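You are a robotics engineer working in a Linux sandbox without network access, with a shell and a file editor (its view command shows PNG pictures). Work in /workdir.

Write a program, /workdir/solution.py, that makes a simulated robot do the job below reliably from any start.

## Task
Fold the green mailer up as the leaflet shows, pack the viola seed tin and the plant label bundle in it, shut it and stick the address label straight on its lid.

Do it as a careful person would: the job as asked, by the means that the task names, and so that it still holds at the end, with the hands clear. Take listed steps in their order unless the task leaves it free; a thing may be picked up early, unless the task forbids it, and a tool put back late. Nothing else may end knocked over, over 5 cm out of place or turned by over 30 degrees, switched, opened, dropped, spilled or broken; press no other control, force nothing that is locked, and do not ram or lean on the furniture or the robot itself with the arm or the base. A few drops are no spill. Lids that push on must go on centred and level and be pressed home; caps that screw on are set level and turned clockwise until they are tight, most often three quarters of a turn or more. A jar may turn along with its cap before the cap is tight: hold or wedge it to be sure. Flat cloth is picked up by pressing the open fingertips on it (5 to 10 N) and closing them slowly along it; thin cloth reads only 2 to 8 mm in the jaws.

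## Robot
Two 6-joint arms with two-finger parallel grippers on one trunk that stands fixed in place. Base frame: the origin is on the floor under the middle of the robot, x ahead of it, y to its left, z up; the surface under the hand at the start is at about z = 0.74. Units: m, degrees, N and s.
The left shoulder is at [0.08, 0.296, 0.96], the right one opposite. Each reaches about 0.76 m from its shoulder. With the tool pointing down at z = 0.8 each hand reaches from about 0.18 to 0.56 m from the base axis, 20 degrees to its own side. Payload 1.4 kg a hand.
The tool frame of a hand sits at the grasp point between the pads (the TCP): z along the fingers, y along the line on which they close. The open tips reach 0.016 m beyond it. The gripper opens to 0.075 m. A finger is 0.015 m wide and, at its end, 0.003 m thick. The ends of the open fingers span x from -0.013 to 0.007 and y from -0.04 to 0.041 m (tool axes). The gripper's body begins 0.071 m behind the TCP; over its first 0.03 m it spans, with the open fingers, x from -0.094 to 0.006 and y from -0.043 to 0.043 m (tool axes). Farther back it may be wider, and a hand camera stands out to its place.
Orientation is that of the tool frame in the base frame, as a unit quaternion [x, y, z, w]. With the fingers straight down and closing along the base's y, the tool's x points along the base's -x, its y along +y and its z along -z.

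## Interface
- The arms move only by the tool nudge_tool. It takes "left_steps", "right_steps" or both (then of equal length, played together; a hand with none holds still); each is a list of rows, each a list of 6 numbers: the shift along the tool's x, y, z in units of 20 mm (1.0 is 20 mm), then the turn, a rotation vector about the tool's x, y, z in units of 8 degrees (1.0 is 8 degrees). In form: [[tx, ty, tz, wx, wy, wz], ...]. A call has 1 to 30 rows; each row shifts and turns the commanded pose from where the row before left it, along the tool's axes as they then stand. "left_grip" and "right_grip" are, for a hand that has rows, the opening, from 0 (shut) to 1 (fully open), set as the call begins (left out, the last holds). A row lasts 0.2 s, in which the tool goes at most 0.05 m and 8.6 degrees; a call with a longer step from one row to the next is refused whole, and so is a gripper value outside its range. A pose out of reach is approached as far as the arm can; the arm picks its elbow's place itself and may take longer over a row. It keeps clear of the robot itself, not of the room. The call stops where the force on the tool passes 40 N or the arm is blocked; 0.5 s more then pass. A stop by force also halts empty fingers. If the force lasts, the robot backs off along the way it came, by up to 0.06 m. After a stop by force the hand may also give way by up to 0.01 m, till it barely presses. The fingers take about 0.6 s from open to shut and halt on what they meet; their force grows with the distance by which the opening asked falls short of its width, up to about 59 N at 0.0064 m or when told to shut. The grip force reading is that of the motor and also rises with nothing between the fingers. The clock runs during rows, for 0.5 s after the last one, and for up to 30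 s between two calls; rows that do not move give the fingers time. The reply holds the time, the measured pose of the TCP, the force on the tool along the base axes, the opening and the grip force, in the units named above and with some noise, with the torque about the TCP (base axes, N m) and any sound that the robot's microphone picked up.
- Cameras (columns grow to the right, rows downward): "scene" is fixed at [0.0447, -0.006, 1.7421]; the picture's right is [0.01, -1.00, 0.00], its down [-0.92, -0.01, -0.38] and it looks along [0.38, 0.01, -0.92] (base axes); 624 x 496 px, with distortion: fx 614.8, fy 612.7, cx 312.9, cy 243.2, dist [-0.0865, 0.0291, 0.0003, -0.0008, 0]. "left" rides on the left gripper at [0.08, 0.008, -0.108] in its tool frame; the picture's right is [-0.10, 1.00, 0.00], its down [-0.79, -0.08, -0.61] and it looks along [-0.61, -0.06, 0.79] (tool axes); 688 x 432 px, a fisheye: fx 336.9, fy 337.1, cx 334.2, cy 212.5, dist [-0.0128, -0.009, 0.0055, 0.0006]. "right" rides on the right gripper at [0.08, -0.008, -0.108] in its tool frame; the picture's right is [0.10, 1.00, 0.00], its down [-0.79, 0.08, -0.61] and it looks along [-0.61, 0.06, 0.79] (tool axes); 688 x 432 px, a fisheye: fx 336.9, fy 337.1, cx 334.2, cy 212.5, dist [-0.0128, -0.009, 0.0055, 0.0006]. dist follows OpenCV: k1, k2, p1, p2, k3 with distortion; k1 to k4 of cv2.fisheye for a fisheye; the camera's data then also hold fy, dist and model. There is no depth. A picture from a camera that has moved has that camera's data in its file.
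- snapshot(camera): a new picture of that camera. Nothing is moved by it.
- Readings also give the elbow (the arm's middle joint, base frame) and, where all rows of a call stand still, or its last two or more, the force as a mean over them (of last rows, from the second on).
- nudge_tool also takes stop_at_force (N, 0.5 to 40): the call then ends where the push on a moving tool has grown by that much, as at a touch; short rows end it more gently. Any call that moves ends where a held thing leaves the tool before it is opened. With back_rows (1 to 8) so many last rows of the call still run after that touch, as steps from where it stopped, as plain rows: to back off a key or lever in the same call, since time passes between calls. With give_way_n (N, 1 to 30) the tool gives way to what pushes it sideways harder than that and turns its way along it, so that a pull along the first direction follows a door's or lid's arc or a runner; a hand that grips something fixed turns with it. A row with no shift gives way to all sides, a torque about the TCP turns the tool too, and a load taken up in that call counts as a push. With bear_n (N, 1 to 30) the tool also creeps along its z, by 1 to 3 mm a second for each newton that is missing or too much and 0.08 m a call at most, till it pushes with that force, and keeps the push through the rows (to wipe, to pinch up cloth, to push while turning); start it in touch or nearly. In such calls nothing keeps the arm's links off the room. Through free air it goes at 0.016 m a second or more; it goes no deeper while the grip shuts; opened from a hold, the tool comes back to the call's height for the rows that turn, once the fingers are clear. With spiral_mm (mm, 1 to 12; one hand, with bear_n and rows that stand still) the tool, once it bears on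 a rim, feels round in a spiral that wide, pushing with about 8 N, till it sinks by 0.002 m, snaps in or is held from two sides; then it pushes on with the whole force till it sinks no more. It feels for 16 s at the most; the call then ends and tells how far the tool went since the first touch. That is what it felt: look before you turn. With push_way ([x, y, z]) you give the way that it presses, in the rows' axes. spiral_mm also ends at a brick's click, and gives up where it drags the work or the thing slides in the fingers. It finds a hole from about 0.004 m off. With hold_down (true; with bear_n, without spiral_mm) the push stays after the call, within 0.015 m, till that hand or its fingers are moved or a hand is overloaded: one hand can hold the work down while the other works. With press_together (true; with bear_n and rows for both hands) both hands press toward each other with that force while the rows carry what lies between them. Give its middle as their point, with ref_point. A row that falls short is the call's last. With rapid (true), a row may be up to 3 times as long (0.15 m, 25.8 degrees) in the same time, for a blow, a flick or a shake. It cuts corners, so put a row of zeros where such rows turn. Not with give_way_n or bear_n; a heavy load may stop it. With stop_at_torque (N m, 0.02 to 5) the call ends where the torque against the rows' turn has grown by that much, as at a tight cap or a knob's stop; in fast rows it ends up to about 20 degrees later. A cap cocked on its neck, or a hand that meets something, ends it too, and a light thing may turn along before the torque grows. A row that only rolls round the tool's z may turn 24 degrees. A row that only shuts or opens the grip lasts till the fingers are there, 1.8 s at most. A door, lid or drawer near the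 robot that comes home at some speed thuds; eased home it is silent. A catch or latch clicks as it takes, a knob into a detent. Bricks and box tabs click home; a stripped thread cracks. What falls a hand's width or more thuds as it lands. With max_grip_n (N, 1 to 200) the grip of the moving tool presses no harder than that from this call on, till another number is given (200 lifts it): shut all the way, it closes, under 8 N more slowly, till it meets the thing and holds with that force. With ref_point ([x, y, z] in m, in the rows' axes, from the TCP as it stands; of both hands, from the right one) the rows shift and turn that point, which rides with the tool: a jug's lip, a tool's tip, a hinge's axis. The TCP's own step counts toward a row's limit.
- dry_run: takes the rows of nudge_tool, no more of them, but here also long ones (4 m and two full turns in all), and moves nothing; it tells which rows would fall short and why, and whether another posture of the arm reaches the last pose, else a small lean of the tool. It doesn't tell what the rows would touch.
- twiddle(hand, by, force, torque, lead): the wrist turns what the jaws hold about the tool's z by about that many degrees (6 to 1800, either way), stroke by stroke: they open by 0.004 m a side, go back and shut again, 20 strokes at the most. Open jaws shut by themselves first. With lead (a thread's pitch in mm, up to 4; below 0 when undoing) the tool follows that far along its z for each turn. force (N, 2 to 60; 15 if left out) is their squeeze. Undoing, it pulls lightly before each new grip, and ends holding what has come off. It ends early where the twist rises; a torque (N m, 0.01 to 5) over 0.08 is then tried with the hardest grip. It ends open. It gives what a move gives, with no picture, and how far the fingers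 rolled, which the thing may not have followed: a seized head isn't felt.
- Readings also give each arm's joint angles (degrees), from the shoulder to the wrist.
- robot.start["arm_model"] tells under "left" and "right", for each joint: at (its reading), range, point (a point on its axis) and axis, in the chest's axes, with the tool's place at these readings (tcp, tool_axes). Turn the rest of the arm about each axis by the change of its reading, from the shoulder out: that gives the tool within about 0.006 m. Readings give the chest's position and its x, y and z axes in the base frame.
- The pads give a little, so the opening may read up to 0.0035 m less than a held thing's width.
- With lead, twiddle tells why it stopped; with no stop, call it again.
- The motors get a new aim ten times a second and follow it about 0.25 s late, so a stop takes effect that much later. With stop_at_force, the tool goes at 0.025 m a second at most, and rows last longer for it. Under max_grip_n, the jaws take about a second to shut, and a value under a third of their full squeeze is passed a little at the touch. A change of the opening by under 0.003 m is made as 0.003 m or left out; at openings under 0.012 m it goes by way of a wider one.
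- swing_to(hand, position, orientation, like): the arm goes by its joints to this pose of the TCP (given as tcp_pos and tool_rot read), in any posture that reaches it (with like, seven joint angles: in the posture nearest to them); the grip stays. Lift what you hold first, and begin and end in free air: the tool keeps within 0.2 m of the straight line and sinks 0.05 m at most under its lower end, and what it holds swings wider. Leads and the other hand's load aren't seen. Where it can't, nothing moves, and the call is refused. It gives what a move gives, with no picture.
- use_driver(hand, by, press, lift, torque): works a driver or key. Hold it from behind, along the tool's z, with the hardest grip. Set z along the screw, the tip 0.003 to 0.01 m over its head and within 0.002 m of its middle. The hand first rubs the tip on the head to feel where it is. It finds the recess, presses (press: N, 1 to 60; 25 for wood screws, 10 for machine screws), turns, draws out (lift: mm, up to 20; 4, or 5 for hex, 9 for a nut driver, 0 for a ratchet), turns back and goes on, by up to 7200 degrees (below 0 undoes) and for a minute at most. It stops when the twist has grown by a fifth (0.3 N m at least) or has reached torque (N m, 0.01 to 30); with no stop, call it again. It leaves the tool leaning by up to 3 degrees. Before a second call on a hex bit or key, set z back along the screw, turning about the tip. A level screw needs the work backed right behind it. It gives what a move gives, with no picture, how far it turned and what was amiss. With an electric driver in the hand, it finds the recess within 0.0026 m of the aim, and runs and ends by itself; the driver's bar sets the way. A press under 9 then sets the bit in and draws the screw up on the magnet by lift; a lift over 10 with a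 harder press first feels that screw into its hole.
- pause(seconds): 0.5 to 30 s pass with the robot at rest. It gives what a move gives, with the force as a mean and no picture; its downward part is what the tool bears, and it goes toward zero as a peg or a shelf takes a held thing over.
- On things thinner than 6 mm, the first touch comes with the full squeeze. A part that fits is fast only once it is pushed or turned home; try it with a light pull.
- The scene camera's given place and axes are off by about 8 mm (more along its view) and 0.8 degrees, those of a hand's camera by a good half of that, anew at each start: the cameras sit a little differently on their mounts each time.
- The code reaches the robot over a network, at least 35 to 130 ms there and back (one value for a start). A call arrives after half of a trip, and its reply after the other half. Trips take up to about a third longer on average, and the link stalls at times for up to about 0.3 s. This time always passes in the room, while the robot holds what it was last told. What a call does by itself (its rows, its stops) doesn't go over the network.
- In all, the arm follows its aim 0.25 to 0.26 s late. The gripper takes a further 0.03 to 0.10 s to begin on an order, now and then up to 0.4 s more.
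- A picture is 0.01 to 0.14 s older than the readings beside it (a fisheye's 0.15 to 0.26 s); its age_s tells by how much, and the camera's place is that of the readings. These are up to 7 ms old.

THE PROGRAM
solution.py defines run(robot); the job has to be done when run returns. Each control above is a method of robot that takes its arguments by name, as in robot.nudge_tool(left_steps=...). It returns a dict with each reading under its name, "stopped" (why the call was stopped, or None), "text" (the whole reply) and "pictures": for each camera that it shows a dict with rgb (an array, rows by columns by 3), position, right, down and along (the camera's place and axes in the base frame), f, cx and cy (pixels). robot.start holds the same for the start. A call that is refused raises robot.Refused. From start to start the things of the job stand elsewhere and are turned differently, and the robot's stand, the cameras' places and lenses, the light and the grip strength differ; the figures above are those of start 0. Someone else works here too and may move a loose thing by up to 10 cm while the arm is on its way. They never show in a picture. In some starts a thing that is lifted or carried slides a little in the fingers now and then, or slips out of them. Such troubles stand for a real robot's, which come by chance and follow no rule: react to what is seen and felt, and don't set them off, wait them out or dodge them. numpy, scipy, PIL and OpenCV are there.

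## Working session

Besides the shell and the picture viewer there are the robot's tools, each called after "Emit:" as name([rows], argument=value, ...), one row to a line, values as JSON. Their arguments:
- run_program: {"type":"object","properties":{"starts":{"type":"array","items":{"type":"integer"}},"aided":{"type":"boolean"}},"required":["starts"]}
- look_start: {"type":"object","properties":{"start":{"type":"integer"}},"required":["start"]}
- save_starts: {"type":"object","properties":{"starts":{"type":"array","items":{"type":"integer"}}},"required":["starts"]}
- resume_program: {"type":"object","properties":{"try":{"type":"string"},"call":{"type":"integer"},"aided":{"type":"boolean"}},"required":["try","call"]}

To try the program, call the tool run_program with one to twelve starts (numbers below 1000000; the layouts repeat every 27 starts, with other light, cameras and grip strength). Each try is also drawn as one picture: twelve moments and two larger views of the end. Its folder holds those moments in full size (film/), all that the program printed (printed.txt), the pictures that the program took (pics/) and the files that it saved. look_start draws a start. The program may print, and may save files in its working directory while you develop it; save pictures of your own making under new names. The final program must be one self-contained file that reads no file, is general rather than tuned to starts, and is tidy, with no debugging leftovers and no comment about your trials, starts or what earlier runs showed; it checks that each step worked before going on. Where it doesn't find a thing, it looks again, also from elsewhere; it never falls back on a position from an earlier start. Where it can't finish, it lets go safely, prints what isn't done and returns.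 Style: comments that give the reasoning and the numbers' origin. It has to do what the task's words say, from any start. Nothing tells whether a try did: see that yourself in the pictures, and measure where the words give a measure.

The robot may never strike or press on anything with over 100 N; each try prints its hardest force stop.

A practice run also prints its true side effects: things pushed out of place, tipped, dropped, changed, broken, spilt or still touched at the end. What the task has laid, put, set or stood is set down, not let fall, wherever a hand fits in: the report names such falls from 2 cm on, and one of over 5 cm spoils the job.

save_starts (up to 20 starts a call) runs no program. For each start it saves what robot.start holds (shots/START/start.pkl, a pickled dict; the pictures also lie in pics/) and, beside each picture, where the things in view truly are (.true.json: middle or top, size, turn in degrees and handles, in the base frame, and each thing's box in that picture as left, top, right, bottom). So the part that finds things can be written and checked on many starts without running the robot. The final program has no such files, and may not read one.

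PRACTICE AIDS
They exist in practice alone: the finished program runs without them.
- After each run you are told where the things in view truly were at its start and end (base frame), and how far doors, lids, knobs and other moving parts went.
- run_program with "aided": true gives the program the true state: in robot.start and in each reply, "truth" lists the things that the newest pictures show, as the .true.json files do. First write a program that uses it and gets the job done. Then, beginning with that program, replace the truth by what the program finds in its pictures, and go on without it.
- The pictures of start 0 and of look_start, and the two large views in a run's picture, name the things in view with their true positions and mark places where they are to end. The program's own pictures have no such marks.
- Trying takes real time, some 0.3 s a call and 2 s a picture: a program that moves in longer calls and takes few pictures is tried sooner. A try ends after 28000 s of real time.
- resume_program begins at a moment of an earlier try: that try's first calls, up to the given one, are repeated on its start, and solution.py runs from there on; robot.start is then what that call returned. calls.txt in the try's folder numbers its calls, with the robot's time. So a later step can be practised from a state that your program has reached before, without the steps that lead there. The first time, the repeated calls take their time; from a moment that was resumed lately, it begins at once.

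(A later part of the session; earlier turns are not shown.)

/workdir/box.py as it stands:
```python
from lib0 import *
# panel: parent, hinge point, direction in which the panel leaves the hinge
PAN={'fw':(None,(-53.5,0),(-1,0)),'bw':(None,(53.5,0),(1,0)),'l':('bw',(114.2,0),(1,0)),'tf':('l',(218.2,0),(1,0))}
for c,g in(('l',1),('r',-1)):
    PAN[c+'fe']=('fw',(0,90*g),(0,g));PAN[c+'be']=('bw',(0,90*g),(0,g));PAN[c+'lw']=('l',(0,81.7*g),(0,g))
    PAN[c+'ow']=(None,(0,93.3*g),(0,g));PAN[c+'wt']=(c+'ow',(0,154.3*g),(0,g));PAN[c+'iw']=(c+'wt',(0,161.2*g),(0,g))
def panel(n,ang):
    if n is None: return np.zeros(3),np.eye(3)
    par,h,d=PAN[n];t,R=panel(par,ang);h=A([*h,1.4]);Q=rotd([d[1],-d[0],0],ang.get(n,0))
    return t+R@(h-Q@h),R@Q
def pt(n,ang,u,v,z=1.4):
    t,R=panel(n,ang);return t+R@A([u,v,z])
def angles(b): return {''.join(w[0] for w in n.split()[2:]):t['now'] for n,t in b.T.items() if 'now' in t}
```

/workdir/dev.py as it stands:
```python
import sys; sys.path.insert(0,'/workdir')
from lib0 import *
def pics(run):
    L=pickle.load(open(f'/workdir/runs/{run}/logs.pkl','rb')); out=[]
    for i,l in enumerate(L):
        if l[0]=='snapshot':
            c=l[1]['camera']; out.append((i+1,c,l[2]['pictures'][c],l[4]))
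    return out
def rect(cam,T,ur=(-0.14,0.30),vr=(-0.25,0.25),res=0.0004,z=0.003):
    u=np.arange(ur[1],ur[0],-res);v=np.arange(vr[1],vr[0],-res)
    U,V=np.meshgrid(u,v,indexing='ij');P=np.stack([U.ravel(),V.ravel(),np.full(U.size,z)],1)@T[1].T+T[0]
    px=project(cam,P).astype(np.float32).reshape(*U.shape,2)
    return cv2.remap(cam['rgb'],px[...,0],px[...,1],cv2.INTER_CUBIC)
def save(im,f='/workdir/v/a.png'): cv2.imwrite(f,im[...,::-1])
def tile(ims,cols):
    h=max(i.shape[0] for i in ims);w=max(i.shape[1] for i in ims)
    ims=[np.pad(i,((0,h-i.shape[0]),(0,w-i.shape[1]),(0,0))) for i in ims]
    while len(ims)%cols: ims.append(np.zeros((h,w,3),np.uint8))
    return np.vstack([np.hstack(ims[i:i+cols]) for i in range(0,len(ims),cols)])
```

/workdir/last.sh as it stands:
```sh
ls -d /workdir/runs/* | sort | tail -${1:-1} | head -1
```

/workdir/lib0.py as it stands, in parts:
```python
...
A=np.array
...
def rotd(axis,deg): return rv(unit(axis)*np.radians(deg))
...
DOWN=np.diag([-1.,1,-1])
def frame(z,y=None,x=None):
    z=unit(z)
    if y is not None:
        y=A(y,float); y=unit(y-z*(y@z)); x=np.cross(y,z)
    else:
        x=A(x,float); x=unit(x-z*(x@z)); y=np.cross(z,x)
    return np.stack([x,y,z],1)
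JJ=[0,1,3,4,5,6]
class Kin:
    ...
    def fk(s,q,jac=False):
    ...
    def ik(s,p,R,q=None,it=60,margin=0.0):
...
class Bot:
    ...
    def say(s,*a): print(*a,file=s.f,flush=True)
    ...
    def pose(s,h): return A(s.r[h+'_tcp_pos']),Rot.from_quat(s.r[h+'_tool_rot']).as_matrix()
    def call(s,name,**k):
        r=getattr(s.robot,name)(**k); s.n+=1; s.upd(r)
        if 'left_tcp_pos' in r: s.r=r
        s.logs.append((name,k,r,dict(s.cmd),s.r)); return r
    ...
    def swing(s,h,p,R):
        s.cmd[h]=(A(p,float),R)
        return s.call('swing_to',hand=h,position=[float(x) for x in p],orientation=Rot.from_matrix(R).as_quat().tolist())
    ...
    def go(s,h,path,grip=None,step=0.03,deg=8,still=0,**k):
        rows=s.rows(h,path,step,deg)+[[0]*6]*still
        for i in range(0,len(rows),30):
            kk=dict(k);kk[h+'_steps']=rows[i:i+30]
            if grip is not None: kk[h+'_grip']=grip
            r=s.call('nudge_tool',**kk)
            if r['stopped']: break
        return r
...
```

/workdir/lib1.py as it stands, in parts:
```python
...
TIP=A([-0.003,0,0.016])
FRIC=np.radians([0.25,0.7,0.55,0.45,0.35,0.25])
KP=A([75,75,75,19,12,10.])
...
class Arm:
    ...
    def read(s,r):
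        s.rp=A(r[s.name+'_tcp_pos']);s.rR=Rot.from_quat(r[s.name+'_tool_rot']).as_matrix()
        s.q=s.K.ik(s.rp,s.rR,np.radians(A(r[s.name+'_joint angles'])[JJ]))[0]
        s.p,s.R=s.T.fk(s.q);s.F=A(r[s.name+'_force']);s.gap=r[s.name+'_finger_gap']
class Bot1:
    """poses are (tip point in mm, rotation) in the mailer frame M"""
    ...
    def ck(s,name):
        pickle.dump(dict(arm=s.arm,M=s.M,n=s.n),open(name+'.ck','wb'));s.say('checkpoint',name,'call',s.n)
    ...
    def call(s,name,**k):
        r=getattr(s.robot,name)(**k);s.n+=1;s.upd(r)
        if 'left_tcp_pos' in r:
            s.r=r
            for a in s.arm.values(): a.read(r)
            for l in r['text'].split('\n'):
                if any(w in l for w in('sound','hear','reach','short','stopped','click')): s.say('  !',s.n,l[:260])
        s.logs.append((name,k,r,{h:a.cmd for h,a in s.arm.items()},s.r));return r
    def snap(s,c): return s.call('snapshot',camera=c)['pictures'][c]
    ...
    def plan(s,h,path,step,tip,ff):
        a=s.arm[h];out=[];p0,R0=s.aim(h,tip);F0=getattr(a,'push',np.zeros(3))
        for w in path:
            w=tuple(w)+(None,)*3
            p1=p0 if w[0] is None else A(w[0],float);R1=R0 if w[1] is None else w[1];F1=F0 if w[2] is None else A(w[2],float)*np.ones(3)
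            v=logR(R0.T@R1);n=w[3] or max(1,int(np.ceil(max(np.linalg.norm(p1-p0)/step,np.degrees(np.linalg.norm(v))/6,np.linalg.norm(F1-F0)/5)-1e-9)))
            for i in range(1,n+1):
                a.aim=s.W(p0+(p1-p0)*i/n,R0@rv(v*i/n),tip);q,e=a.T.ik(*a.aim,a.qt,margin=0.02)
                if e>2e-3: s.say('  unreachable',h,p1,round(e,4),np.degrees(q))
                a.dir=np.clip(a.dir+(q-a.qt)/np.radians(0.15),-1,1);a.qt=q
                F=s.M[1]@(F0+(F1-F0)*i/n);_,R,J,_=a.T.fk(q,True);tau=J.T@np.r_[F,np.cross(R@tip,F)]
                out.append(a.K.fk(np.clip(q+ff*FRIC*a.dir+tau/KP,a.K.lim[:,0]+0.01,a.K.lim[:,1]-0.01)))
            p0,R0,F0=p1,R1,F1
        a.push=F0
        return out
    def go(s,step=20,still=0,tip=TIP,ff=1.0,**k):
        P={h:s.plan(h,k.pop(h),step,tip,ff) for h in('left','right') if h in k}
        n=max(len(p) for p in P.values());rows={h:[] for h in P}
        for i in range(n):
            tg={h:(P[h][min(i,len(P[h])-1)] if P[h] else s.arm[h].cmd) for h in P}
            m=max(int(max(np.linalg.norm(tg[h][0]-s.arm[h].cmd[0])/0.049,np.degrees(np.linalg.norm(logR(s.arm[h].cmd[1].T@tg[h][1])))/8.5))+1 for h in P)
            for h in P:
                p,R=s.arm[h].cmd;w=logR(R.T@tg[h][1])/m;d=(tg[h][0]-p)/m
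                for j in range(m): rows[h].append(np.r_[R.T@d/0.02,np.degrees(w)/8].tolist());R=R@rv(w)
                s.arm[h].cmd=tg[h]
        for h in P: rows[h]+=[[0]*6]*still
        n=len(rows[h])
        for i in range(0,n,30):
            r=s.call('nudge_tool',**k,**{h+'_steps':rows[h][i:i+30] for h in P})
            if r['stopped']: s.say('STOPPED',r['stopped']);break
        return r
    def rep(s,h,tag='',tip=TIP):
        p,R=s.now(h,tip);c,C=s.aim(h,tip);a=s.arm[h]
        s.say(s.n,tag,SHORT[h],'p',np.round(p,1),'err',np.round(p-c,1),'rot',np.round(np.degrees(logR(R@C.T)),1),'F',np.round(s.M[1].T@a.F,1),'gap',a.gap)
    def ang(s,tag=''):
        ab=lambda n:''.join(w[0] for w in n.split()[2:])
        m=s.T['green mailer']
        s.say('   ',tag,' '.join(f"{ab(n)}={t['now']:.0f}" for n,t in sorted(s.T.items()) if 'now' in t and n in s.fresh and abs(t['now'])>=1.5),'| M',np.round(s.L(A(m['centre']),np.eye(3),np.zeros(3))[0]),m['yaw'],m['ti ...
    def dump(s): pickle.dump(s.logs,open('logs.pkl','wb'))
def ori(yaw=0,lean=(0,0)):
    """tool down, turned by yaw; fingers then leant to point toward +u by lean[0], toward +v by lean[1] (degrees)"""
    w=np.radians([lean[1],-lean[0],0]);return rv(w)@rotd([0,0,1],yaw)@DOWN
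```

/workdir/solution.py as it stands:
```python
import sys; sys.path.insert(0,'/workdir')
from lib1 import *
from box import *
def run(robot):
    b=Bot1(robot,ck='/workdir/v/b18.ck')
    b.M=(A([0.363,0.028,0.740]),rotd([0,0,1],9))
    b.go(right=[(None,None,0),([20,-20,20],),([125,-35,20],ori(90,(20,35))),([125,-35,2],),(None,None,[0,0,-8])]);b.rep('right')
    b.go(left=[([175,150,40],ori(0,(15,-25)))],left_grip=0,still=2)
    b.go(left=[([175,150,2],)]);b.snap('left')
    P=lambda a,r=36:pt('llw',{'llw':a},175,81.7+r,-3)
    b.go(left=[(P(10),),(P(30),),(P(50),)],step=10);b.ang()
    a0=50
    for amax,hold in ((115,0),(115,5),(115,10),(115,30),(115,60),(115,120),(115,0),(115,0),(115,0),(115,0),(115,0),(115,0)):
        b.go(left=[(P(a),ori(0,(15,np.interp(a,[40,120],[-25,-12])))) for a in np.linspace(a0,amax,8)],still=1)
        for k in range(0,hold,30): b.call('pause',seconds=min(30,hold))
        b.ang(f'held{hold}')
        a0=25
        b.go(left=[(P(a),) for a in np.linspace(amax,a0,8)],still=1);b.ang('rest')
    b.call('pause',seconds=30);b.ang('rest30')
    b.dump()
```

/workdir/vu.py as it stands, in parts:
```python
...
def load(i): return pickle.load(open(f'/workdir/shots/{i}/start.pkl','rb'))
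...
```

```bash
cd /workdir; cat > exp/e12.py <<'EOF'
import sys; sys.path.insert(0,'/workdir')
from lib0 import *
np.set_printoptions(suppress=True,linewidth=160,precision=2)
def run(robot):
    b=Bot(robot);K={h:Kin(robot.start['arm_model'][h]) for h in('left','right')}
    def q(h): return K[h].ik(*b.pose(h),np.radians(A(b.r[h+'_joint angles'])[JJ]))[0]
    for h,g in(('right',-1),('left',1)): b.swing(h,[0.3,0.25*g,0.92],DOWN)
    for h,g in(('right',-1),('left',1)):
      for p,R in(([0.25,0.2*g,0.88],DOWN),([0.42,0.15*g,0.88],rotd([1,0,0],-20*g)@DOWN),([0.55,0.15*g,0.9],rotd([0,1,0],-35)@DOWN)):
        b.go(h,[(A(p),R)],still=2);q0=K[h].ik(A(p),R,q(h))[0];out=[]
        sg=A([1,1,-1,1,1,1.])
        for d,n in((2,4),(-2,8),(2,8),(1.5,2),(1,2),(0,2),(-1,2),(4,2)):
            qq=q0+np.radians(d)*sg;p1,R1=K[h].fk(qq);c=b.cmd[h]
            b.go(h,[(p1,R1)],step=np.linalg.norm(p1-c[0])/n+1e-9);out.append(np.degrees(qq-q(h))*sg)
        b.call('pause',seconds=3);out.append(np.degrees(qq-q(h))*sg)
        b.say(h,p,'fric',(out[2]-out[1])/2,'bias',(out[2]+out[1])/2*sg)
        if p[0]==0.42: b.say(A(out))
      b.go(h,[(A([0.3,0.25*g,0.92]),DOWN)])
EOF
cp exp/e12.py solution.py
```

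```text
(no output)
```

Emit:
run_program(starts=[18,0,27], aided=true)

```text
start 18: the program ran to its end; ended at 107 s after 64 calls; force stops 0; side effects: none; picture: runs/014_start18/film.png
truly, at the start (base frame, m): green mailer middle [0.361, 0.026, 0.741], turned -80.0 degrees; viola seed tin middle [0.336, 0.333, 0.748], turned -84.0 degrees; green mailer inside top [0.365, 0.027, 0.743], turned -80.0 degrees; plant label bundle middle [0.573, 0.271, 0.748], turned 88.0 degrees; address label middle [0.583, -0.3, 0.815], turned -84.0 degrees; green mailer left inner wall middle [0.327, 0.214, 0.741], turned to 0.0 degrees (shut 90.0, open 0.0); green mailer left wall top middle [0.333, 0.182, 0.741], turned to 0.0 degrees (shut 90.0, open 0.0); green mailer left outer wall middle [0.339, 0.148, 0.741], turned to -0.0 degrees (shut 90.0, open 0.0); green mailer left front ear middle [0.259, 0.123, 0.741], turned to -0.0 degrees (shut 90.0, open 0.0); green mailer left back ear middle [0.422, 0.152, 0.741], turned to 0.0 degrees (shut 90.0, open 0.0); green mailer right front ear middle [0.3, -0.1, 0.741], turned to -0.0 degrees (shut 90.0, open 0.0); green mailer front wall middle [0.278, 0.011, 0.741], turned to 0.0 degrees (shut 90.0, open 0.0); green mailer right outer wall middle [0.383, -0.096, 0.741], turned to -0.0 degrees (shut 90.0, open 0.0); green mailer right wall top middle [0.389, -0.129, 0.741], turned to 0.0 degrees (shut 90.0, open 0.0); green mailer right inner wall middle [0.395, -0.162, 0.741], turned to 0.0 degrees (shut 90.0, open 0.0); green mailer left lid wing middle [0.506, 0.158, 0.741], turned to 0.0 degrees (shut 90.0, open 0.0)
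truly, at the end (base frame, m): green mailer middle [0.361, 0.026, 0.741], turned -80.0 degrees; viola seed tin middle [0.336, 0.333, 0.748], turned -84.0 degrees; green mailer inside top [0.365, 0.027, 0.743], turned -80.0 degrees; plant label bundle middle [0.573, 0.271, 0.748], turned 88.0 degrees; address label middle [0.583, -0.3, 0.815], turned -84.0 degrees; green mailer left inner wall middle [0.327, 0.214, 0.741], turned to 0.0 degrees (shut 90.0, open 0.0); green mailer left wall top middle [0.333, 0.182, 0.741], turned to 0.0 degrees (shut 90.0, open 0.0); green mailer left outer wall middle [0.339, 0.148, 0.741], turned to -0.0 degrees (shut 90.0, open 0.0); green mailer right inner wall middle [0.395, -0.162, 0.741], turned to 0.0 degrees (shut 90.0, open 0.0); green mailer left front ear middle [0.259, 0.123, 0.741], turned to -0.0 degrees (shut 90.0, open 0.0); green mailer right wall top middle [0.389, -0.129, 0.741], turned to 0.0 degrees (shut 90.0, open 0.0); green mailer right front ear middle [0.3, -0.1, 0.741], turned to -0.0 degrees (shut 90.0, open 0.0); green mailer left back ear middle [0.422, 0.152, 0.741], turned to 0.0 degrees (shut 90.0, open 0.0); green mailer right outer wall middle [0.383, -0.096, 0.741], turned to -0.0 degrees (shut 90.0, open 0.0); green mailer left lid wing middle [0.506, 0.158, 0.741], turned to 0.0 degrees (shut 90.0, open 0.0); green mailer front wall middle [0.278, 0.011, 0.741], turned to 0.0 degrees (shut 90.0, open 0.0)
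truly, parts that move: green mailer left inner wall turns from 90 (shut) to 0 (open) degrees: 0 at the start, 0 to 0 on the way, 0 at the end; green mailer left wall top turns from 90 (shut) to 0 (open) degrees: 0 at the start, 0 to 0 on the way, 0 at the end; green mailer left outer wall turns from 90 (shut) to 0 (open) degrees: -0 at the start, -0 to -0 on the way, -0 at the end; green mailer left front ear turns from 90 (shut) to 0 (open) degrees: -0 at the start, -0 to -0 on the way, -0 at the end; green mailer left back ear turns from 90 (shut) to 0 (open) degrees: 0 at the start, 0 to 0 on the way, 0 at the end; green mailer right front ear turns from 90 (shut) to 0 (open) degrees: -0 at the start, -0 to -0 on the way, -0 at the end; green mailer front wall turns from 90 (shut) to 0 (open) degrees: 0 at the start, 0 to 0 on the way, 0 at the end; green mailer right outer wall turns from 90 (shut) to 0 (open) degrees: -0 at the start, -0 to -0 on the way, -0 at the end

start 0: the program ran to its end; ended at 107 s after 64 calls; force stops 0; side effects: none; picture: runs/014_start0/film.png
truly, at the start (base frame, m): green mailer middle [0.262, 0.03, 0.741], turned -84.0 degrees; viola seed tin middle [0.348, 0.322, 0.748], turned -77.0 degrees; green mailer inside top [0.266, 0.03, 0.743], turned -84.0 degrees; plant label bundle middle [0.457, 0.369, 0.748], turned -151.0 degrees; address label middle [0.477, -0.25, 0.815], turned -65.0 degrees; green mailer right outer wall middle [0.276, -0.094, 0.741], turned to -0.0 degrees (shut 90.0, open 0.0); green mailer right back ear middle [0.357, -0.074, 0.741], turned to 0.0 degrees (shut 90.0, open 0.0); green mailer back wall middle [0.346, 0.039, 0.741], turned to -0.0 degrees (shut 90.0,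 open 0.0); green mailer right wall top middle [0.279, -0.127, 0.741], turned to 0.0 degrees (shut 90.0, open 0.0); green mailer left back ear middle [0.332, 0.151, 0.741], turned to 0.0 degrees (shut 90.0, open 0.0); green mailer right front ear middle [0.192, -0.092, 0.741], turned to -0.0 degrees (shut 90.0, open 0.0); green mailer front wall middle [0.179, 0.02, 0.741], turned to 0.0 degrees (shut 90.0, open 0.0); green mailer left lid wing middle [0.417, 0.151, 0.741], turned to 0.0 degrees (shut 90.0, open 0.0); green mailer left inner wall middle [0.242, 0.22, 0.741], turned to 0.0 degrees (shut 90.0, open 0.0); green mailer right inner wall middle [0.283, -0.16, 0.741], turned to 0.0 degrees (shut 90.0, open 0.0); green mailer left wall top middle [0.245, 0.186, 0.741], turned to 0.0 degrees (shut 90.0, open 0.0)
truly, at the end (base frame, m): green mailer middle [0.262, 0.03, 0.741], turned -84.0 degrees; viola seed tin middle [0.348, 0.322, 0.748], turned -77.0 degrees; green mailer inside top [0.266, 0.03, 0.743], turned -84.0 degrees; plant label bundle middle [0.457, 0.369, 0.748], turned -151.0 degrees; address label middle [0.477, -0.25, 0.815], turned -65.0 degrees; green mailer left inner wall middle [0.242, 0.22, 0.741], turned to 0.0 degrees (shut 90.0, open 0.0); green mailer left wall top middle [0.245, 0.186, 0.741], turned to 0.0 degrees (shut 90.0, open 0.0); green mailer right inner wall middle [0.283, -0.16, 0.741], turned to 0.0 degrees (shut 90.0, open 0.0); green mailer left back ear middle [0.332, 0.151, 0.741], turned to 0.0 degrees (shut 90.0, open 0.0); green mailer left outer wall middle [0.249, 0.153, 0.741], turned to -0.0 degrees (shut 90.0, open 0.0); green mailer right wall top middle [0.279, -0.127, 0.741], turned to 0.0 degrees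 (shut 90.0, open 0.0); green mailer left lid wing middle [0.417, 0.151, 0.741], turned to 0.0 degrees (shut 90.0, open 0.0); green mailer right outer wall middle [0.276, -0.094, 0.741], turned to -0.0 degrees (shut 90.0, open 0.0); green mailer left front ear middle [0.168, 0.133, 0.741], turned to -0.0 degrees (shut 90.0, open 0.0); green mailer right back ear middle [0.357, -0.074, 0.741], turned to 0.0 degrees (shut 90.0, open 0.0); label feeder middle [0.513, -0.233, 0.777], turned -65.0 degrees
truly, parts that move: green mailer right outer wall turns from 90 (shut) to 0 (open) degrees: -0 at the start, -0 to -0 on the way, -0 at the end; green mailer right back ear turns from 90 (shut) to 0 (open) degrees: 0 at the start, 0 to 0 on the way, 0 at the end; green mailer back wall turns from 90 (shut) to 0 (open) degrees: -0 at the start, -0 to -0 on the way, -0 at the end; green mailer right wall top turns from 90 (shut) to 0 (open) degrees: 0 at the start, 0 to 0 on the way, 0 at the end; green mailer left back ear turns from 90 (shut) to 0 (open) degrees: 0 at the start, 0 to 0 on the way, 0 at the end; green mailer right front ear turns from 90 (shut) to 0 (open) degrees: -0 at the start, -0 to -0 on the way, -0 at the end; green mailer front wall turns from 90 (shut) to 0 (open) degrees: 0 at the start, 0 to 0 on the way, 0 at the end; green mailer left lid wing turns from 90 (shut) to 0 (open) degrees: 0 at the start, 0 to 0 on the way, 0 at the end

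start 27: the program ran to its end; ended at 107 s after 64 calls; force stops 0; side effects: none; picture: runs/014_start27/film.png
truly, at the start (base frame, m): green mailer middle [0.262, 0.03, 0.741], turned -84.0 degrees; viola seed tin middle [0.348, 0.322, 0.748], turned -77.0 degrees; green mailer inside top [0.266, 0.03, 0.743], turned -84.0 degrees; plant label bundle middle [0.457, 0.369, 0.748], turned -151.0 degrees; address label middle [0.477, -0.249, 0.815], turned -65.0 degrees; green mailer right outer wall middle [0.276, -0.094, 0.741], turned to -0.0 degrees (shut 90.0, open 0.0); green mailer right wall top middle [0.279, -0.127, 0.741], turned to 0.0 degrees (shut 90.0, open 0.0); green mailer right back ear middle [0.357, -0.074, 0.741], turned to 0.0 degrees (shut 90.0, open 0.0); green mailer right front ear middle [0.192, -0.092, 0.741], turned to -0.0 degrees (shut 90.0, open 0.0); green mailer left back ear middle [0.332, 0.151, 0.741], turned to 0.0 degrees (shut 90.0, open 0.0); green mailer back wall middle [0.346, 0.039, 0.741], turned to -0.0 degrees (shut 90.0, open 0.0); green mailer front wall middle [0.179, 0.021, 0.741], turned to 0.0 degrees (shut 90.0, open 0.0); green mailer left inner wall middle [0.242, 0.22, 0.741], turned to 0.0 degrees (shut 90.0, open 0.0); green mailer left wall top middle [0.245, 0.187, 0.741], turned to 0.0 degrees (shut 90.0, open 0.0); green mailer right inner wall middle [0.283, -0.16, 0.741], turned to 0.0 degrees (shut 90.0, open 0.0); green mailer left outer wall middle [0.249, 0.153, 0.741], turned to -0.0 degrees (shut 90.0, open 0.0)
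truly, at the end (base frame, m): green mailer middle [0.262, 0.03, 0.741], turned -84.0 degrees; viola seed tin middle [0.348, 0.322, 0.748], turned -77.0 degrees; green mailer inside top [0.266, 0.03, 0.743], turned -84.0 degrees; plant label bundle middle [0.457, 0.369, 0.748], turned -151.0 degrees; address label middle [0.477, -0.249, 0.815], turned -65.0 degrees; green mailer left inner wall middle [0.242, 0.22, 0.741], turned to 0.0 degrees (shut 90.0, open 0.0); green mailer left wall top middle [0.245, 0.187, 0.741], turned to 0.0 degrees (shut 90.0, open 0.0); green mailer right inner wall middle [0.283, -0.16, 0.741], turned to 0.0 degrees (shut 90.0, open 0.0); green mailer left back ear middle [0.332, 0.151, 0.741], turned to 0.0 degrees (shut 90.0, open 0.0); green mailer left outer wall middle [0.249, 0.153, 0.741], turned to -0.0 degrees (shut 90.0, open 0.0); green mailer right wall top middle [0.279, -0.127, 0.741], turned to 0.0 degrees (shut 90.0, open 0.0); green mailer left lid wing middle [0.417, 0.151, 0.741], turned to 0.0 degrees (shut 90.0, open 0.0); green mailer right outer wall middle [0.276, -0.094, 0.741], turned to -0.0 degrees (shut 90.0, open 0.0); green mailer left front ear middle [0.168, 0.133, 0.741], turned to -0.0 degrees (shut 90.0, open 0.0); green mailer right back ear middle [0.357, -0.074, 0.741], turned to 0.0 degrees (shut 90.0, open 0.0); label feeder middle [0.514, -0.232, 0.777], turned -65.0 degrees
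truly, parts that move: green mailer right outer wall turns from 90 (shut) to 0 (open) degrees: -0 at the start, -0 to -0 on the way, -0 at the end; green mailer right wall top turns from 90 (shut) to 0 (open) degrees: 0 at the start, 0 to 0 on the way, 0 at the end; green mailer right back ear turns from 90 (shut) to 0 (open) degrees: 0 at the start, 0 to 0 on the way, 0 at the end; green mailer right front ear turns from 90 (shut) to 0 (open) degrees: -0 at the start, -0 to -0 on the way, -0 at the end; green mailer left back ear turns from 90 (shut) to 0 (open) degrees: 0 at the start, 0 to 0 on the way, 0 at the end; green mailer back wall turns from 90 (shut) to 0 (open) degrees: -0 at the start, -0 to -0 on the way, -0 at the end; green mailer front wall turns from 90 (shut) to 0 (open) degrees: 0 at the start, 0 to 0 on the way, 0 at the end; green mailer left inner wall turns from 90 (shut) to 0 (open) degrees: 0 at the start, 0 to 0 on the way, 0 at the end
```

```bash
cd /workdir; for d in $(ls -d runs/* | tail -3); do echo $d; grep fric $d/log.txt; done; sed -n 3,11p $(sh last.sh)/log.txt
```

```text
runs/014_start0
right [0.25, -0.2, 0.88] fric [0.23 0.73 0.52 0.72 0.65 0.4 ] bias [-0.04 -0.01 -0.19  0.04  0.02  0.24]
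right [0.42, -0.15, 0.88] fric [0.23 1.09 0.72 1.04 0.47 0.33] bias [-0.01 -0.3   0.07 -0.19  0.04  0.11]
right [0.55, -0.15, 0.9] fric [0.34 1.07 0.68 0.94 0.77 0.52] bias [ 0.04 -0.06 -0.12 -0.11  0.09  0.09]
left [0.25, 0.2, 0.88] fric [0.32 0.47 0.5  0.5  0.48 0.49] bias [-0.06  0.03 -0.11 -0.08  0.03  0.09]
left [0.42, 0.15, 0.88] fric [0.36 1.06 0.8  0.66 0.58 0.43] bias [ 0.02 -0.12 -0.07 -0.13  0.03  0.23]
left [0.55, 0.15, 0.9] fric [0.34 1.15 0.89 0.75 0.58 0.55] bias [ 0.   -0.09  0.06 -0.27  0.06  0.18]
runs/014_start18
right [0.25, -0.2, 0.88] fric [0.17 0.54 0.62 0.85 0.46 0.34] bias [-0.06  0.15 -0.23  0.06 -0.04 -0.02]
right [0.42, -0.15, 0.88] fric [0.27 1.03 0.85 0.99 0.58 0.12] bias [ 0.02 -0.01 -0.32  0.12  0.06 -0.07]
right [0.55, -0.15, 0.9] fric [0.3  1.03 0.69 0.89 0.42 0.33] bias [ 0.03  0.04 -0.41  0.06  0.03  0.09]
left [0.25, 0.2, 0.88] fric [0.18 0.46 0.39 0.48 0.5  0.41] bias [ 0.01 -0.12 -0.01 -0.07  0.11  0.22]
left [0.42, 0.15, 0.88] fric [0.42 0.84 0.43 0.42 0.72 0.73] bias [-0.01 -0.14 -0.1   0.03 -0.   -0.04]
left [0.55, 0.15, 0.9] fric [0.31 1.07 0.62 0.49 0.73 0.4 ] bias [ 0.03 -0.06  0.11 -0.45  0.11  0.01]
runs/014_start27
right [0.25, -0.2, 0.88] fric [0.23 0.7  0.38 0.73 0.66 0.46] bias [-0.16 -0.06 -0.06  0.03 -0.08 -0.17]
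right [0.42, -0.15, 0.88] fric [0.33 0.92 0.42 0.44 0.69 0.5 ] bias [-0.03 -0.18  0.21 -0.21  0.    0.17]
right [0.55, -0.15, 0.9] fric [0.32 1.29 0.94 1.08 0.71 0.47] bias [-0.01  0.02 -0.48  0.17  0.08  0.11]
left [0.25, 0.2, 0.88] fric [0.4  0.86 0.78 0.66 0.49 0.57] bias [ 0.02 -0.2   0.1  -0.18  0.07 -0.05]
left [0.42, 0.15, 0.88] fric [0.33 1.12 0.75 0.67 0.5  0.61] bias [-0.06 -0.34 -0.03 -0.07 -0.   -0.06]
left [0.55, 0.15, 0.9] fric [0.16 1.15 0.91 0.88 0.3  0.4 ] bias [ 0.05  0.13 -0.39  0.04  0.08 -0.07]
[[ 0.07  0.86  0.75  0.86  0.4   0.53]
 [-0.35 -1.1  -0.63 -0.65 -0.68 -0.34]
 [ 0.3   0.74  0.21  0.23  0.69  0.67]
 [ 0.05  0.23 -0.38 -0.14  0.25  0.15]
 [-0.33 -0.29 -0.6  -0.48 -0.22 -0.33]
 [-0.15 -1.09 -0.32 -0.55 -0.48 -0.49]
 [-0.22 -1.16 -0.37 -0.73 -0.48 -0.27]
 [ 0.15  0.89  0.53  0.72  0.47  0.59]
 [ 0.12  0.84  0.42  0.67  0.47  0.56]]
```

```bash
cd /workdir; python - <<'EOF'
from dev import *
seen=set()
for run in sorted(os.listdir('runs')):
    f=f'runs/{run}/logs.pkl'
    if not os.path.exists(f): continue
    for l in pickle.load(open(f,'rb')):
        for t in l[2]['text'].split('\n'):
            k=''.join(c for c in t if c.isalpha())[:60]
            if k not in seen and not any(t.startswith(x) for x in('left_','right_','clock','chest')):
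                seen.add(k);print(run,l[0],repr(l[2]['stopped'])[:30],'|',t[:420])
print([k for k in l[2]])
EOF
```

```text
004_start0 nudge_tool None | right joints allow a turn about the tool's z of: [70.0, -170.0]
004_start0 snapshot None | taken
005_start18 nudge_tool None | left joints allow a turn about the tool's z of: [130.0, -110.0]
006_start18 nudge_tool None | right hand out of reach, approached as far as the arm can: row 2 (row 2: the arm would meet the other arm; short by 0.007 m and 0.0 degrees)
010_start18 nudge_tool None | the right forearm leant on something, up to 5 N
010_start18 nudge_tool 'stopped in row 17 (right hand | left hand out of reach, approached as far as the arm can: row 17 (row 17: the arm would meet the robot's body; short by 0.017 m and 4.0 degrees)
010_start18 nudge_tool 'stopped in row 17 (right hand | stops so far: 1, the hardest at 40 N
010_start18 nudge_tool 'stopped in row 17 (right hand | stopped in row 17 (right hand): the force on the tool passed its limit at 40 N (the readings are from after the stop); the commanded pose is now the measured one
010_start18 nudge_tool None | left hand out of reach, approached as far as the arm can: row 4 (row 4: joint 4 at its end (1 is at the shoulder); short by 0.031 m and 7.0 degrees)
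['stopped', 'text', 'clock', 'left_tcp_pos', 'left_tool_rot', 'left_force', 'left_mean force', 'left_wrist_torque', 'left_finger_gap', 'left_grip_force', 'left_joint angles', 'left_elbow', 'right_tcp_pos', 'right_tool_rot', 'right_force', 'right_mean force', 'right_wrist_torque', 'right_finger_gap', 'right_grip_force', 'right_joint angles', 'right_elbow', 'chest position', 'chest axes', 'truth', 'pictures']
```

```bash
cd /workdir; python - <<'EOF'
s=open('lib1.py').read()
s=s.replace("FRIC=np.radians([0.25,0.7,0.55,0.45,0.35,0.25])","""def fric(T,q):
    p,R,J,P=T.fk(q,True);g=sum(np.cross(x-P[1],[0,0,-9.8])@J[3:,1] for x in(P[2],P[3],p-0.1*R[:,2]-0.044*R[:,0]))
    return np.radians([0.29,0.125*abs(g),0.62,0.68,0.56,0.45])""")
s=s.replace("ff*FRIC*a.dir","ff*fric(a.T,q)*a.dir")
s=s.replace("""            if r['stopped']: s.say('STOPPED',r['stopped']);break
""","""            if r['stopped'] or 'out of reach' in r['text']:
                for h in P:
                    a=s.arm[h]
                    if not r['stopped']:
                        try: s.call('swing_to',hand=h,position=a.rp.tolist(),orientation=Rot.from_matrix(a.rR).as_quat().tolist())
                        except Exception as e: s.say('refused',str(e)[:80])
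                    a.cmd=(a.rp,a.rR);a.aim=(a.p,a.R);a.qt=a.q.copy();a.push=np.zeros(3);a.dir[:]=0
                break
""")
s=s.replace("for w in('sound','hear','reach','short','stopped','click')","for w in('sound','hear','reach','short','stopped','click','leant','thud')")
s=s.replace("    def dump(s)","""    def track(s):
        # refit the mailer frame from the true middles of its panels
        import box
        an=box.angles(s);P=[];Q=[]
        for n,t in s.T.items():
            if n in s.fresh and n.startswith('green mailer') and 'inside' not in n and 'centre' in t:
                k=''.join(w[0] for w in n.split()[2:])
                if k in box.MID: P.append(box.pt(k or None,an,*box.MID[k])[:2]);Q.append(A(t['centre'][:2])*1000)
        if len(P)<3: return s.say('cannot track')
        P=A(P);Q=A(Q);a=P-P.mean(0);c=Q-Q.mean(0);th=np.arctan2((a[:,0]*c[:,1]-a[:,1]*c[:,0]).sum(),(a*c).sum());R=rotd([0,0,1],np.degrees(th))
        o=Q.mean(0)-R[:2,:2]@P.mean(0);keep={h:s.arm[h].aim for h in s.arm}
        s.M=(A([*(o/1000),0.740]),R);s.say('   track',np.round(o,1),round(np.degrees(th),1),'res',round(np.abs(P@R[:2,:2].T+o-Q).max(),1),len(P))
    def dump(s)""")
open('lib1.py','w').write(s)
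s=open('box.py').read()
s+="""MID={'':(0,0),'fw':(-83.8,0),'bw':(83.8,0),'l':(166.2,0),'tf':(245.3,0)}
for c,g in(('l',1),('r',-1)):
    for k,(u,v) in dict(fe=(-83.6,114),be=(83.6,114),lw=(166.2,107.7),ow=(0,123.8),wt=(0,157.7),iw=(0,191)).items(): MID[c+k]=(u,g*v)
"""
open('box.py','w').write(s)
EOF
cat > exp/e13.py <<'EOF'
import sys; sys.path.insert(0,'/workdir')
from lib1 import *
from box import *
def run(robot):
    b=Bot1(robot,ck='/workdir/v/b18.ck')
    b.track()
    b.go(right=[(None,None,0),([20,-20,20],),([125,-35,20],ori(90,(20,35))),([125,-35,2],),(None,None,[0,0,-8])]);b.rep('right')
    b.go(left=[([175,150,40],ori(0,(15,-25)))],left_grip=0,still=2)
    b.go(left=[([175,150,3],)])
    P=lambda a,r=36:pt('llw',{'llw':a},175,81.7+r,-3)
    b.go(left=[(P(10),),(P(30),),(P(50),)]+[(P(a),ori(0,(15,np.interp(a,[40,120],[-25,-12])))) for a in np.linspace(50,180,8)],step=10,still=2);b.rep('left');b.ang()
    b.go(left=[(P(a),) for a in np.linspace(180,80,5)]+[([175,110,80],ori(0,(15,-5)))])
    b.go(right=[(None,None,0),([125,-35,20],),([-30,-40,20],ori(90,(15,20))),([-30,-40,2],),(None,None,[0,0,-14])]);b.rep('right')
    b.snap('scene');b.ang();b.track();w=angles(b)['llw']
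    def grasp(al,lam,back=0):
        an={'bw':al,'l':lam-al,'llw':w};t,R=panel('llw',an)
        Rt=R@frame([np.sin(np.radians(15)),-np.cos(np.radians(15)),0],y=[0,0,-1])
        return pt('llw',an,170,104)-back*Rt[:,2],Rt
    b.go(left=[grasp(0,0,50),grasp(0,0)],left_grip=0.4,still=1);b.rep('left')
    b.go(left=[(None,)],left_grip=0,still=5);b.rep('left');b.ang();b.ck('c')
    for al,lam in((15,10),(30,15),(50,20),(70,25),(90,30),(110,33),(130,36),(150,40)):
        b.go(left=[grasp(al,lam)],step=8,still=1);b.rep('left',al);b.snap('scene');b.ang()
    b.call('pause',seconds=10)
    b.go(left=[grasp(al,lam) for al,lam in((130,36),(110,35),(90,35))],step=8)
    b.go(left=[(None,),grasp(90,35,60)],left_grip=1,still=1);b.snap('scene');b.ang()
    b.dump()
EOF
cp exp/e13.py solution.py
```

```text
(no output)
```

Emit:
resume_program(try="009_start18", call=13, aided=true)

```text
start 18: the program ran to its end; ended at 66 s after 29 calls; force stops 1, the hardest at 40 N; side effects: none; picture: runs/015_start18/film.png
truly, at the start (base frame, m): green mailer middle [0.361, 0.026, 0.741], turned -80.0 degrees; viola seed tin middle [0.336, 0.333, 0.748], turned -84.0 degrees; green mailer inside top [0.365, 0.027, 0.743], turned -80.0 degrees; plant label bundle middle [0.573, 0.271, 0.748], turned 88.0 degrees; address label middle [0.583, -0.3, 0.815], turned -84.0 degrees; green mailer left inner wall middle [0.327, 0.214, 0.741], turned to 0.0 degrees (shut 90.0, open 0.0); green mailer left wall top middle [0.333, 0.182, 0.741], turned to 0.0 degrees (shut 90.0, open 0.0); green mailer left outer wall middle [0.339, 0.148, 0.741], turned to -0.0 degrees (shut 90.0, open 0.0); green mailer left front ear middle [0.259, 0.123, 0.741], turned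 to -0.0 degrees (shut 90.0, open 0.0); green mailer left back ear middle [0.422, 0.152, 0.741], turned to 0.0 degrees (shut 90.0, open 0.0); green mailer right front ear middle [0.3, -0.1, 0.741], turned to -0.0 degrees (shut 90.0, open 0.0); green mailer front wall middle [0.278, 0.011, 0.741], turned to 0.0 degrees (shut 90.0, open 0.0); green mailer right outer wall middle [0.383, -0.096, 0.741], turned to -0.0 degrees (shut 90.0, open 0.0); green mailer right wall top middle [0.389, -0.129, 0.741], turned to 0.0 degrees (shut 90.0, open 0.0); green mailer right inner wall middle [0.395, -0.162, 0.741], turned to 0.0 degrees (shut 90.0, open 0.0); green mailer left lid wing middle [0.506, 0.158, 0.741], turned to 0.0 degrees (shut 90.0, open 0.0)
truly, at the end (base frame, m): green mailer middle [0.358, 0.036, 0.742], turned -75.0 degrees; viola seed tin middle [0.336, 0.333, 0.748], turned -84.0 degrees; green mailer inside top [0.362, 0.037, 0.743], turned -75.0 degrees; plant label bundle middle [0.573, 0.271, 0.748], turned 88.0 degrees; address label middle [0.583, -0.3, 0.815], turned -84.0 degrees; green mailer front wall middle [0.277, 0.014, 0.744], turned to 4.4 degrees (shut 90.0, open 0.0); green mailer left lid wing middle [0.48, 0.152, 0.81], turned to 90.7 degrees (shut 90.0, open 0.0); green mailer right front ear middle [0.307, -0.095, 0.744], turned to 1.3 degrees (shut 90.0, open 0.0); green mailer right outer wall middle [0.39, -0.084, 0.742], turned to 0.4 degrees (shut 90.0, open 0.0); green mailer right wall top middle [0.398, -0.117, 0.742], turned to -0.0 degrees (shut 90.0, open 0.0); green mailer left back ear middle [0.406, 0.165, 0.755], turned to 0.1 degrees (shut 90.0, open 0.0); green mailer lid middle [0.509, 0.075, 0.789], turned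 to -5.5 degrees (shut 90.0, open 0.0); green mailer back wall middle [0.436, 0.056, 0.756], turned to 27.5 degrees (shut 90.0, open 0.0); green mailer right back ear middle [0.464, -0.054, 0.755], turned to -0.1 degrees (shut 90.0, open 0.0); green mailer right inner wall middle [0.407, -0.149, 0.742], turned to -0.0 degrees (shut 90.0, open 0.0); green mailer tuck flap middle [0.58, 0.093, 0.819], turned to 0.0 degrees (shut 90.0, open 0.0)
truly, parts that move: green mailer left inner wall turns from 90 (shut) to 0 (open) degrees: 0 at the start, 0 to 0 on the way, 0 at the end; green mailer left wall top turns from 90 (shut) to 0 (open) degrees: 0 at the start, 0 to 0 on the way, 0 at the end; green mailer left outer wall turns from 90 (shut) to 0 (open) degrees: -0 at the start, -0 to 0.5 on the way, 0.5 at the end; green mailer left front ear turns from 90 (shut) to 0 (open) degrees: -0 at the start, -0 to -0 on the way, -0 at the end; green mailer left back ear turns from 90 (shut) to 0 (open) degrees: 0 at the start, 0 to 0.2 on the way, 0.1 at the end; green mailer right front ear turns from 90 (shut) to 0 (open) degrees: -0 at the start, -0 to 1.4 on the way, 1.3 at the end; green mailer front wall turns from 90 (shut) to 0 (open) degrees: 0 at the start, 0 to 16.8 on the way, 4.4 at the end; green mailer right outer wall turns from 90 (shut) to 0 (open) degrees: -0 at the start, -0 to 3.5 on the way, 0.4 at the end
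```

```bash
cd /workdir; cat $(sh last.sh)/log.txt
```

```text
   track [362.8  27.6] 9.1 res 2.2 12
14  R p [123.8 -35.6   3.6] err [-1.2 -0.6  1.6] rot [ 0.3 -0.   0.2] F [-1.6 -2.3 13.9] gap 0.0
17  L p [176.3  54.4   5.1] err [ 1.3  8.7 -0.7] rot [1.6 0.4 0.4] F [-1.5  1.9  2.2] gap 0.0
     llw=172 | M [5. 3. 2.] -81.0 0 
19  R p [-34.9 -42.8  -0.4] err [-4.9 -2.8 -2.4] rot [-0.6  0.4 -0.5] F [-3.7 -1.5 22.6] gap 0.0
     llw=91 | M [6. 3. 1.] -81.0 0 
   track [367.6  31.1] 9.2 res 1.3 12
21  L p [170.1  80.4  19.6] err [ 0.1 -0.9 -4.1] rot [-0.   0.3  0.1] F [-1.5  1.5  0.7] gap 0.0299
22  L p [172.1  81.5  19.3] err [ 2.1  0.3 -4.4] rot [-0.1  0.3  0.2] F [-2.6  1.1  1.6] gap 0.002
     llw=91 | M [ 0. -0.  1.] -81.0 0 
checkpoint c call 22
23 15 L p [165.7  79.2  43.6] err [ 2.5 -2.  -5.1] rot [ 0.  -0.4  0.2] F [ 2.4 -1.2 -3.6] gap 0.002
     bw=9 llw=91 | M [ 0. -0.  3.] -81.0 1 
25 30 L p [160.   79.2  63.2] err [ 5.8 -2.1 -4.5] rot [-0.3 -1.1  0. ] F [ 2.5  0.3 -3.2] gap 0.002
     bw=11 fw=6 llw=91 | M [ 0. -0.  7.] -81.0 6 
27 50 L p [148.7  80.9  86.2] err [11.4 -0.4 -1.7] rot [-0.4 -2.2  0.6] F [ 3.8 -0.3 -3.7] gap 0.002
     bw=13 fw=12 llw=91 l=-2 row=2 | M [-2.  0. 12.] -80.0 12 
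29 70 L p [132.4  85.7 105.8] err [17.   4.4  3.5] rot [-0.2 -3.4  2.3] F [ 4.9 -0.2 -4.5] gap 0.002
     bw=16 fw=16 llw=91 l=-3 row=3 | M [-5.  3. 16.] -79.0 16 
31 90 L p [113.   90.7 118.7] err [22.4  9.4  9.4] rot [-0.2 -4.9  3.9] F [ 5.7  2.4 -3.5] gap 0.002
     bw=25 fw=17 llw=91 l=-6 row=4 | M [-9.  4. 17.] -76.0 17 
33 110 L p [ 94.7  96.  125.4] err [27.3 14.8 17.9] rot [-0.1 -6.6  5.9] F [ 7.9  2.8 -1.4] gap 0.002
     bw=34 fw=16 llw=90 l=-10 row=4 | M [-13.   6.  16.] -74.0 16 
35 130 L p [ 76.  103.  120.6] err [29.5 21.7 21.9] rot [-0.2 -7.9  8.3] F [ 7.9  3.4 -1.5] gap 0.002
     bw=46 fw=10 llw=90 l=-12 row=3 | M [-17.   9.  11.] -71.0 10 
37 150 L p [ 57.4 107.3 107.4] err [28.1 26.  22.7] rot [-0.6 -8.   9.2] F [5.8 4.9 0.4] gap 0.002
     bw=62 fw=5 llw=88 l=-14 | M [-21.  10.   2.] -68.0 1 
  ! 41 stopped in row 1 (right hand): the force on the tool passed its limit at 40 N (the readings are from after the stop); the commanded pose is now the measured one
     bw=28 fw=4 llw=91 l=-6 | M [-9.  6.  2.] -75.0 0 
```

```bash
cd /workdir; cat > fr2.py <<'EOF'
from dev import *
import lib1
np.set_printoptions(suppress=True,linewidth=160,precision=2)
s=pickle.load(open("shots/18/start.pkl",'rb'))
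for h in('right','left'):
  K=Kin(s['arm_model'][h]);E=[];T=[]
  for run in('009_start18','010_start18','012_start18','015_start18'):
    for l in pickle.load(open(f'runs/{run}/logs.pkl','rb')):
        if l[0]!='nudge_tool' or l[2]['stopped'] or 'reach' in l[2]['text']: 
            if l[0]=='nudge_tool': break
            continue
        r=l[2];q=K.ik(A(r[h+'_tcp_pos']),Rot.from_quat(r[h+'_tool_rot']).as_matrix(),np.radians(A(r[h+'_joint angles'])[JJ]))[0]
        qc=K.ik(*l[3][h],q)[0];J=K.fk(q,True)[2];tau=-J.T@np.r_[r[h+'_force'],r[h+'_wrist_torque']]
        E.append(qc-q);T.append(tau)
        if run[:3]=='015' and h+'_steps' in l[1]: print(h,np.degrees(qc-q),tau,r[h+'_force'])
  E=A(E);T=A(T)
  for j in range(6):
    X=np.c_[E[:,j],np.ones(len(E))];c=np.linalg.lstsq(X,T[:,j],rcond=None)[0];print(h,j,c,(T[:,j]-X@c).std().round(2))
EOF
python fr2.py
```

```text
right [-0.06  4.81  1.98  2.57  1.14  0.34] [0.67 6.43 3.32 1.13 0.24 0.15] [-1.2, -2.5, 13.9]
right [-0.02  5.06  2.46  2.83 -0.75  0.66] [-0.35  7.3   3.45  0.68 -0.1   0.06] [-3.4, -2.1, 22.6]
right 0 [61.85 -0.02] 0.32
right 1 [98.68 -1.88] 0.42
right 2 [50.61  1.21] 0.32
right 3 [10.26  0.13] 0.2
right 4 [12.32  0.11] 0.11
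right 5 [ 7.89 -0.  ] 0.03
left [-0.16  1.38 -0.42  0.27 -0.58 -0.64] [-0.12  0.1  -0.03 -0.07  0.03 -0.01] [-0.3, -0.2, 0.4]
left [-0.08  0.9   0.16 -0.16 -0.49 -0.62] [ 0.2   1.1   0.49 -0.01  0.09 -0.04] [-0.3, 0.5, 2.8]
left [ 0.76  1.11  0.17 -2.3  -0.63  0.95] [ 0.36  0.56 -0.26 -0.52 -0.07  0.1 ] [-1.8, 1.6, 2.2]
left [ 0.44 -1.61  0.03  0.29  0.59 -0.22] [-0.18 -0.51 -0.34 -0.06  0.1  -0.02] [-0.3, -0.3, -1.1]
left [-0.31  0.65 -0.12 -0.67  0.12 -0.57] [ 0.29 -0.03 -0.48 -0.47 -0.07  0.04] [-1.7, 1.2, 0.7]
left [-0.08  0.33  0.42 -0.86  0.15 -0.45] [-0.03  0.21 -0.55 -0.69  0.06 -0.04] [-2.7, 0.7, 1.6]
left [ 0.11 -2.22  0.91  0.23  0.16  0.13] [ 0.   -1.1   0.07  0.59  0.05 -0.02] [2.6, -0.8, -3.6]
left [ 0.34 -2.1   0.57  1.36  0.3   0.61] [ 0.68 -1.04 -0.13  0.36 -0.18  0.01] [2.4, 0.7, -3.2]
left [ 0.66 -2.06  0.59  2.38 -0.44  0.7 ] [ 0.75 -1.04  0.2   0.6  -0.21 -0.04] [3.8, 0.3, -3.7]
left [ 1.15 -1.86  0.9   2.59 -1.84  0.33] [ 1.07 -1.21  0.23  0.68 -0.29 -0.07] [4.9, 0.6, -4.5]
left [ 1.66 -1.56  0.83  3.41 -3.52  0.26] [ 2.21 -0.8   0.14  0.49 -0.81 -0.02] [5.2, 3.3, -3.5]
left [ 2.09 -0.97  1.09  3.37 -5.63 -0.01] [ 2.88  0.18  1.21  0.94 -1.16 -0.14] [7.4, 4.0, -1.4]
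left [ 2.51 -0.72  0.9   3.29 -7.83 -0.95] [ 3.12  0.17  0.96  0.78 -1.28 -0.27] [7.3, 4.6, -1.5]
left [ 2.89  1.03  0.35  3.32 -8.38 -1.16] [ 3.17  0.66  0.54  0.54 -1.62 -0.34] [4.9, 5.8, 0.4]
left [ 0.81  0.07 -0.69  2.26 -3.97 -2.22] [ 1.45 -0.86 -0.75 -0.02 -0.56 -0.33] [1.1, 2.4, -3.3]
left 0 [58.15  0.08] 0.34
left 1 [23.87 -0.08] 0.46
left 2 [38.73 -0.02] 0.43
left 3 [14.28 -0.05] 0.36
left 4 [10.57  0.08] 0.19
left 5 [ 7.33 -0.01] 0.07
```

```bash
cd /workdir
cat > exp/e14.py <<'EOF'
import sys; sys.path.insert(0,'/workdir')
from lib1 import *
from box import *
def run(robot):
    b=Bot1(robot,ck='/workdir/v/b18.ck')
    b.track()
    b.go(right=[(None,None,0),([20,-20,20],),([10,-45,20],ori(45,(30,40))),([10,-45,3],),(None,None,[0,0,-20])]);b.rep('right')
    R=ori(0,(8,-48))
    b.go(left=[([172,160,40],R)],left_grip=0,still=1)
    b.go(left=[([172,150,4],),([172,104,5],None,[0,-2,0])],step=10,still=1);b.rep('left');b.ang()
    def P(a,f=1):
        t=np.radians(a);return pt('llw',{'bw':a,'llw':45},172,96,-3),None,f*3.5*A([-np.sin(t),0,np.cos(t)])+[0,-2,0]
    a0=0
    for a in (15,30,50,70,90,105,118):
        b.go(left=[P(x) for x in np.linspace(a0,a,4)[1:]],step=10,still=1);b.rep('left',a);b.snap('scene');b.ang();a0=a
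    b.call('pause',seconds=15);b.ang();b.rep('right')
    b.go(left=[P(x,(x-60)/58) for x in np.linspace(a0,60,6)]+[(P(60)[0]+[0,70,40],None,0)]);b.snap('scene');b.ang();b.track();b.ck('d')
    b.dump()
EOF
cp exp/e14.py solution.py
```

```text
(no output)
```

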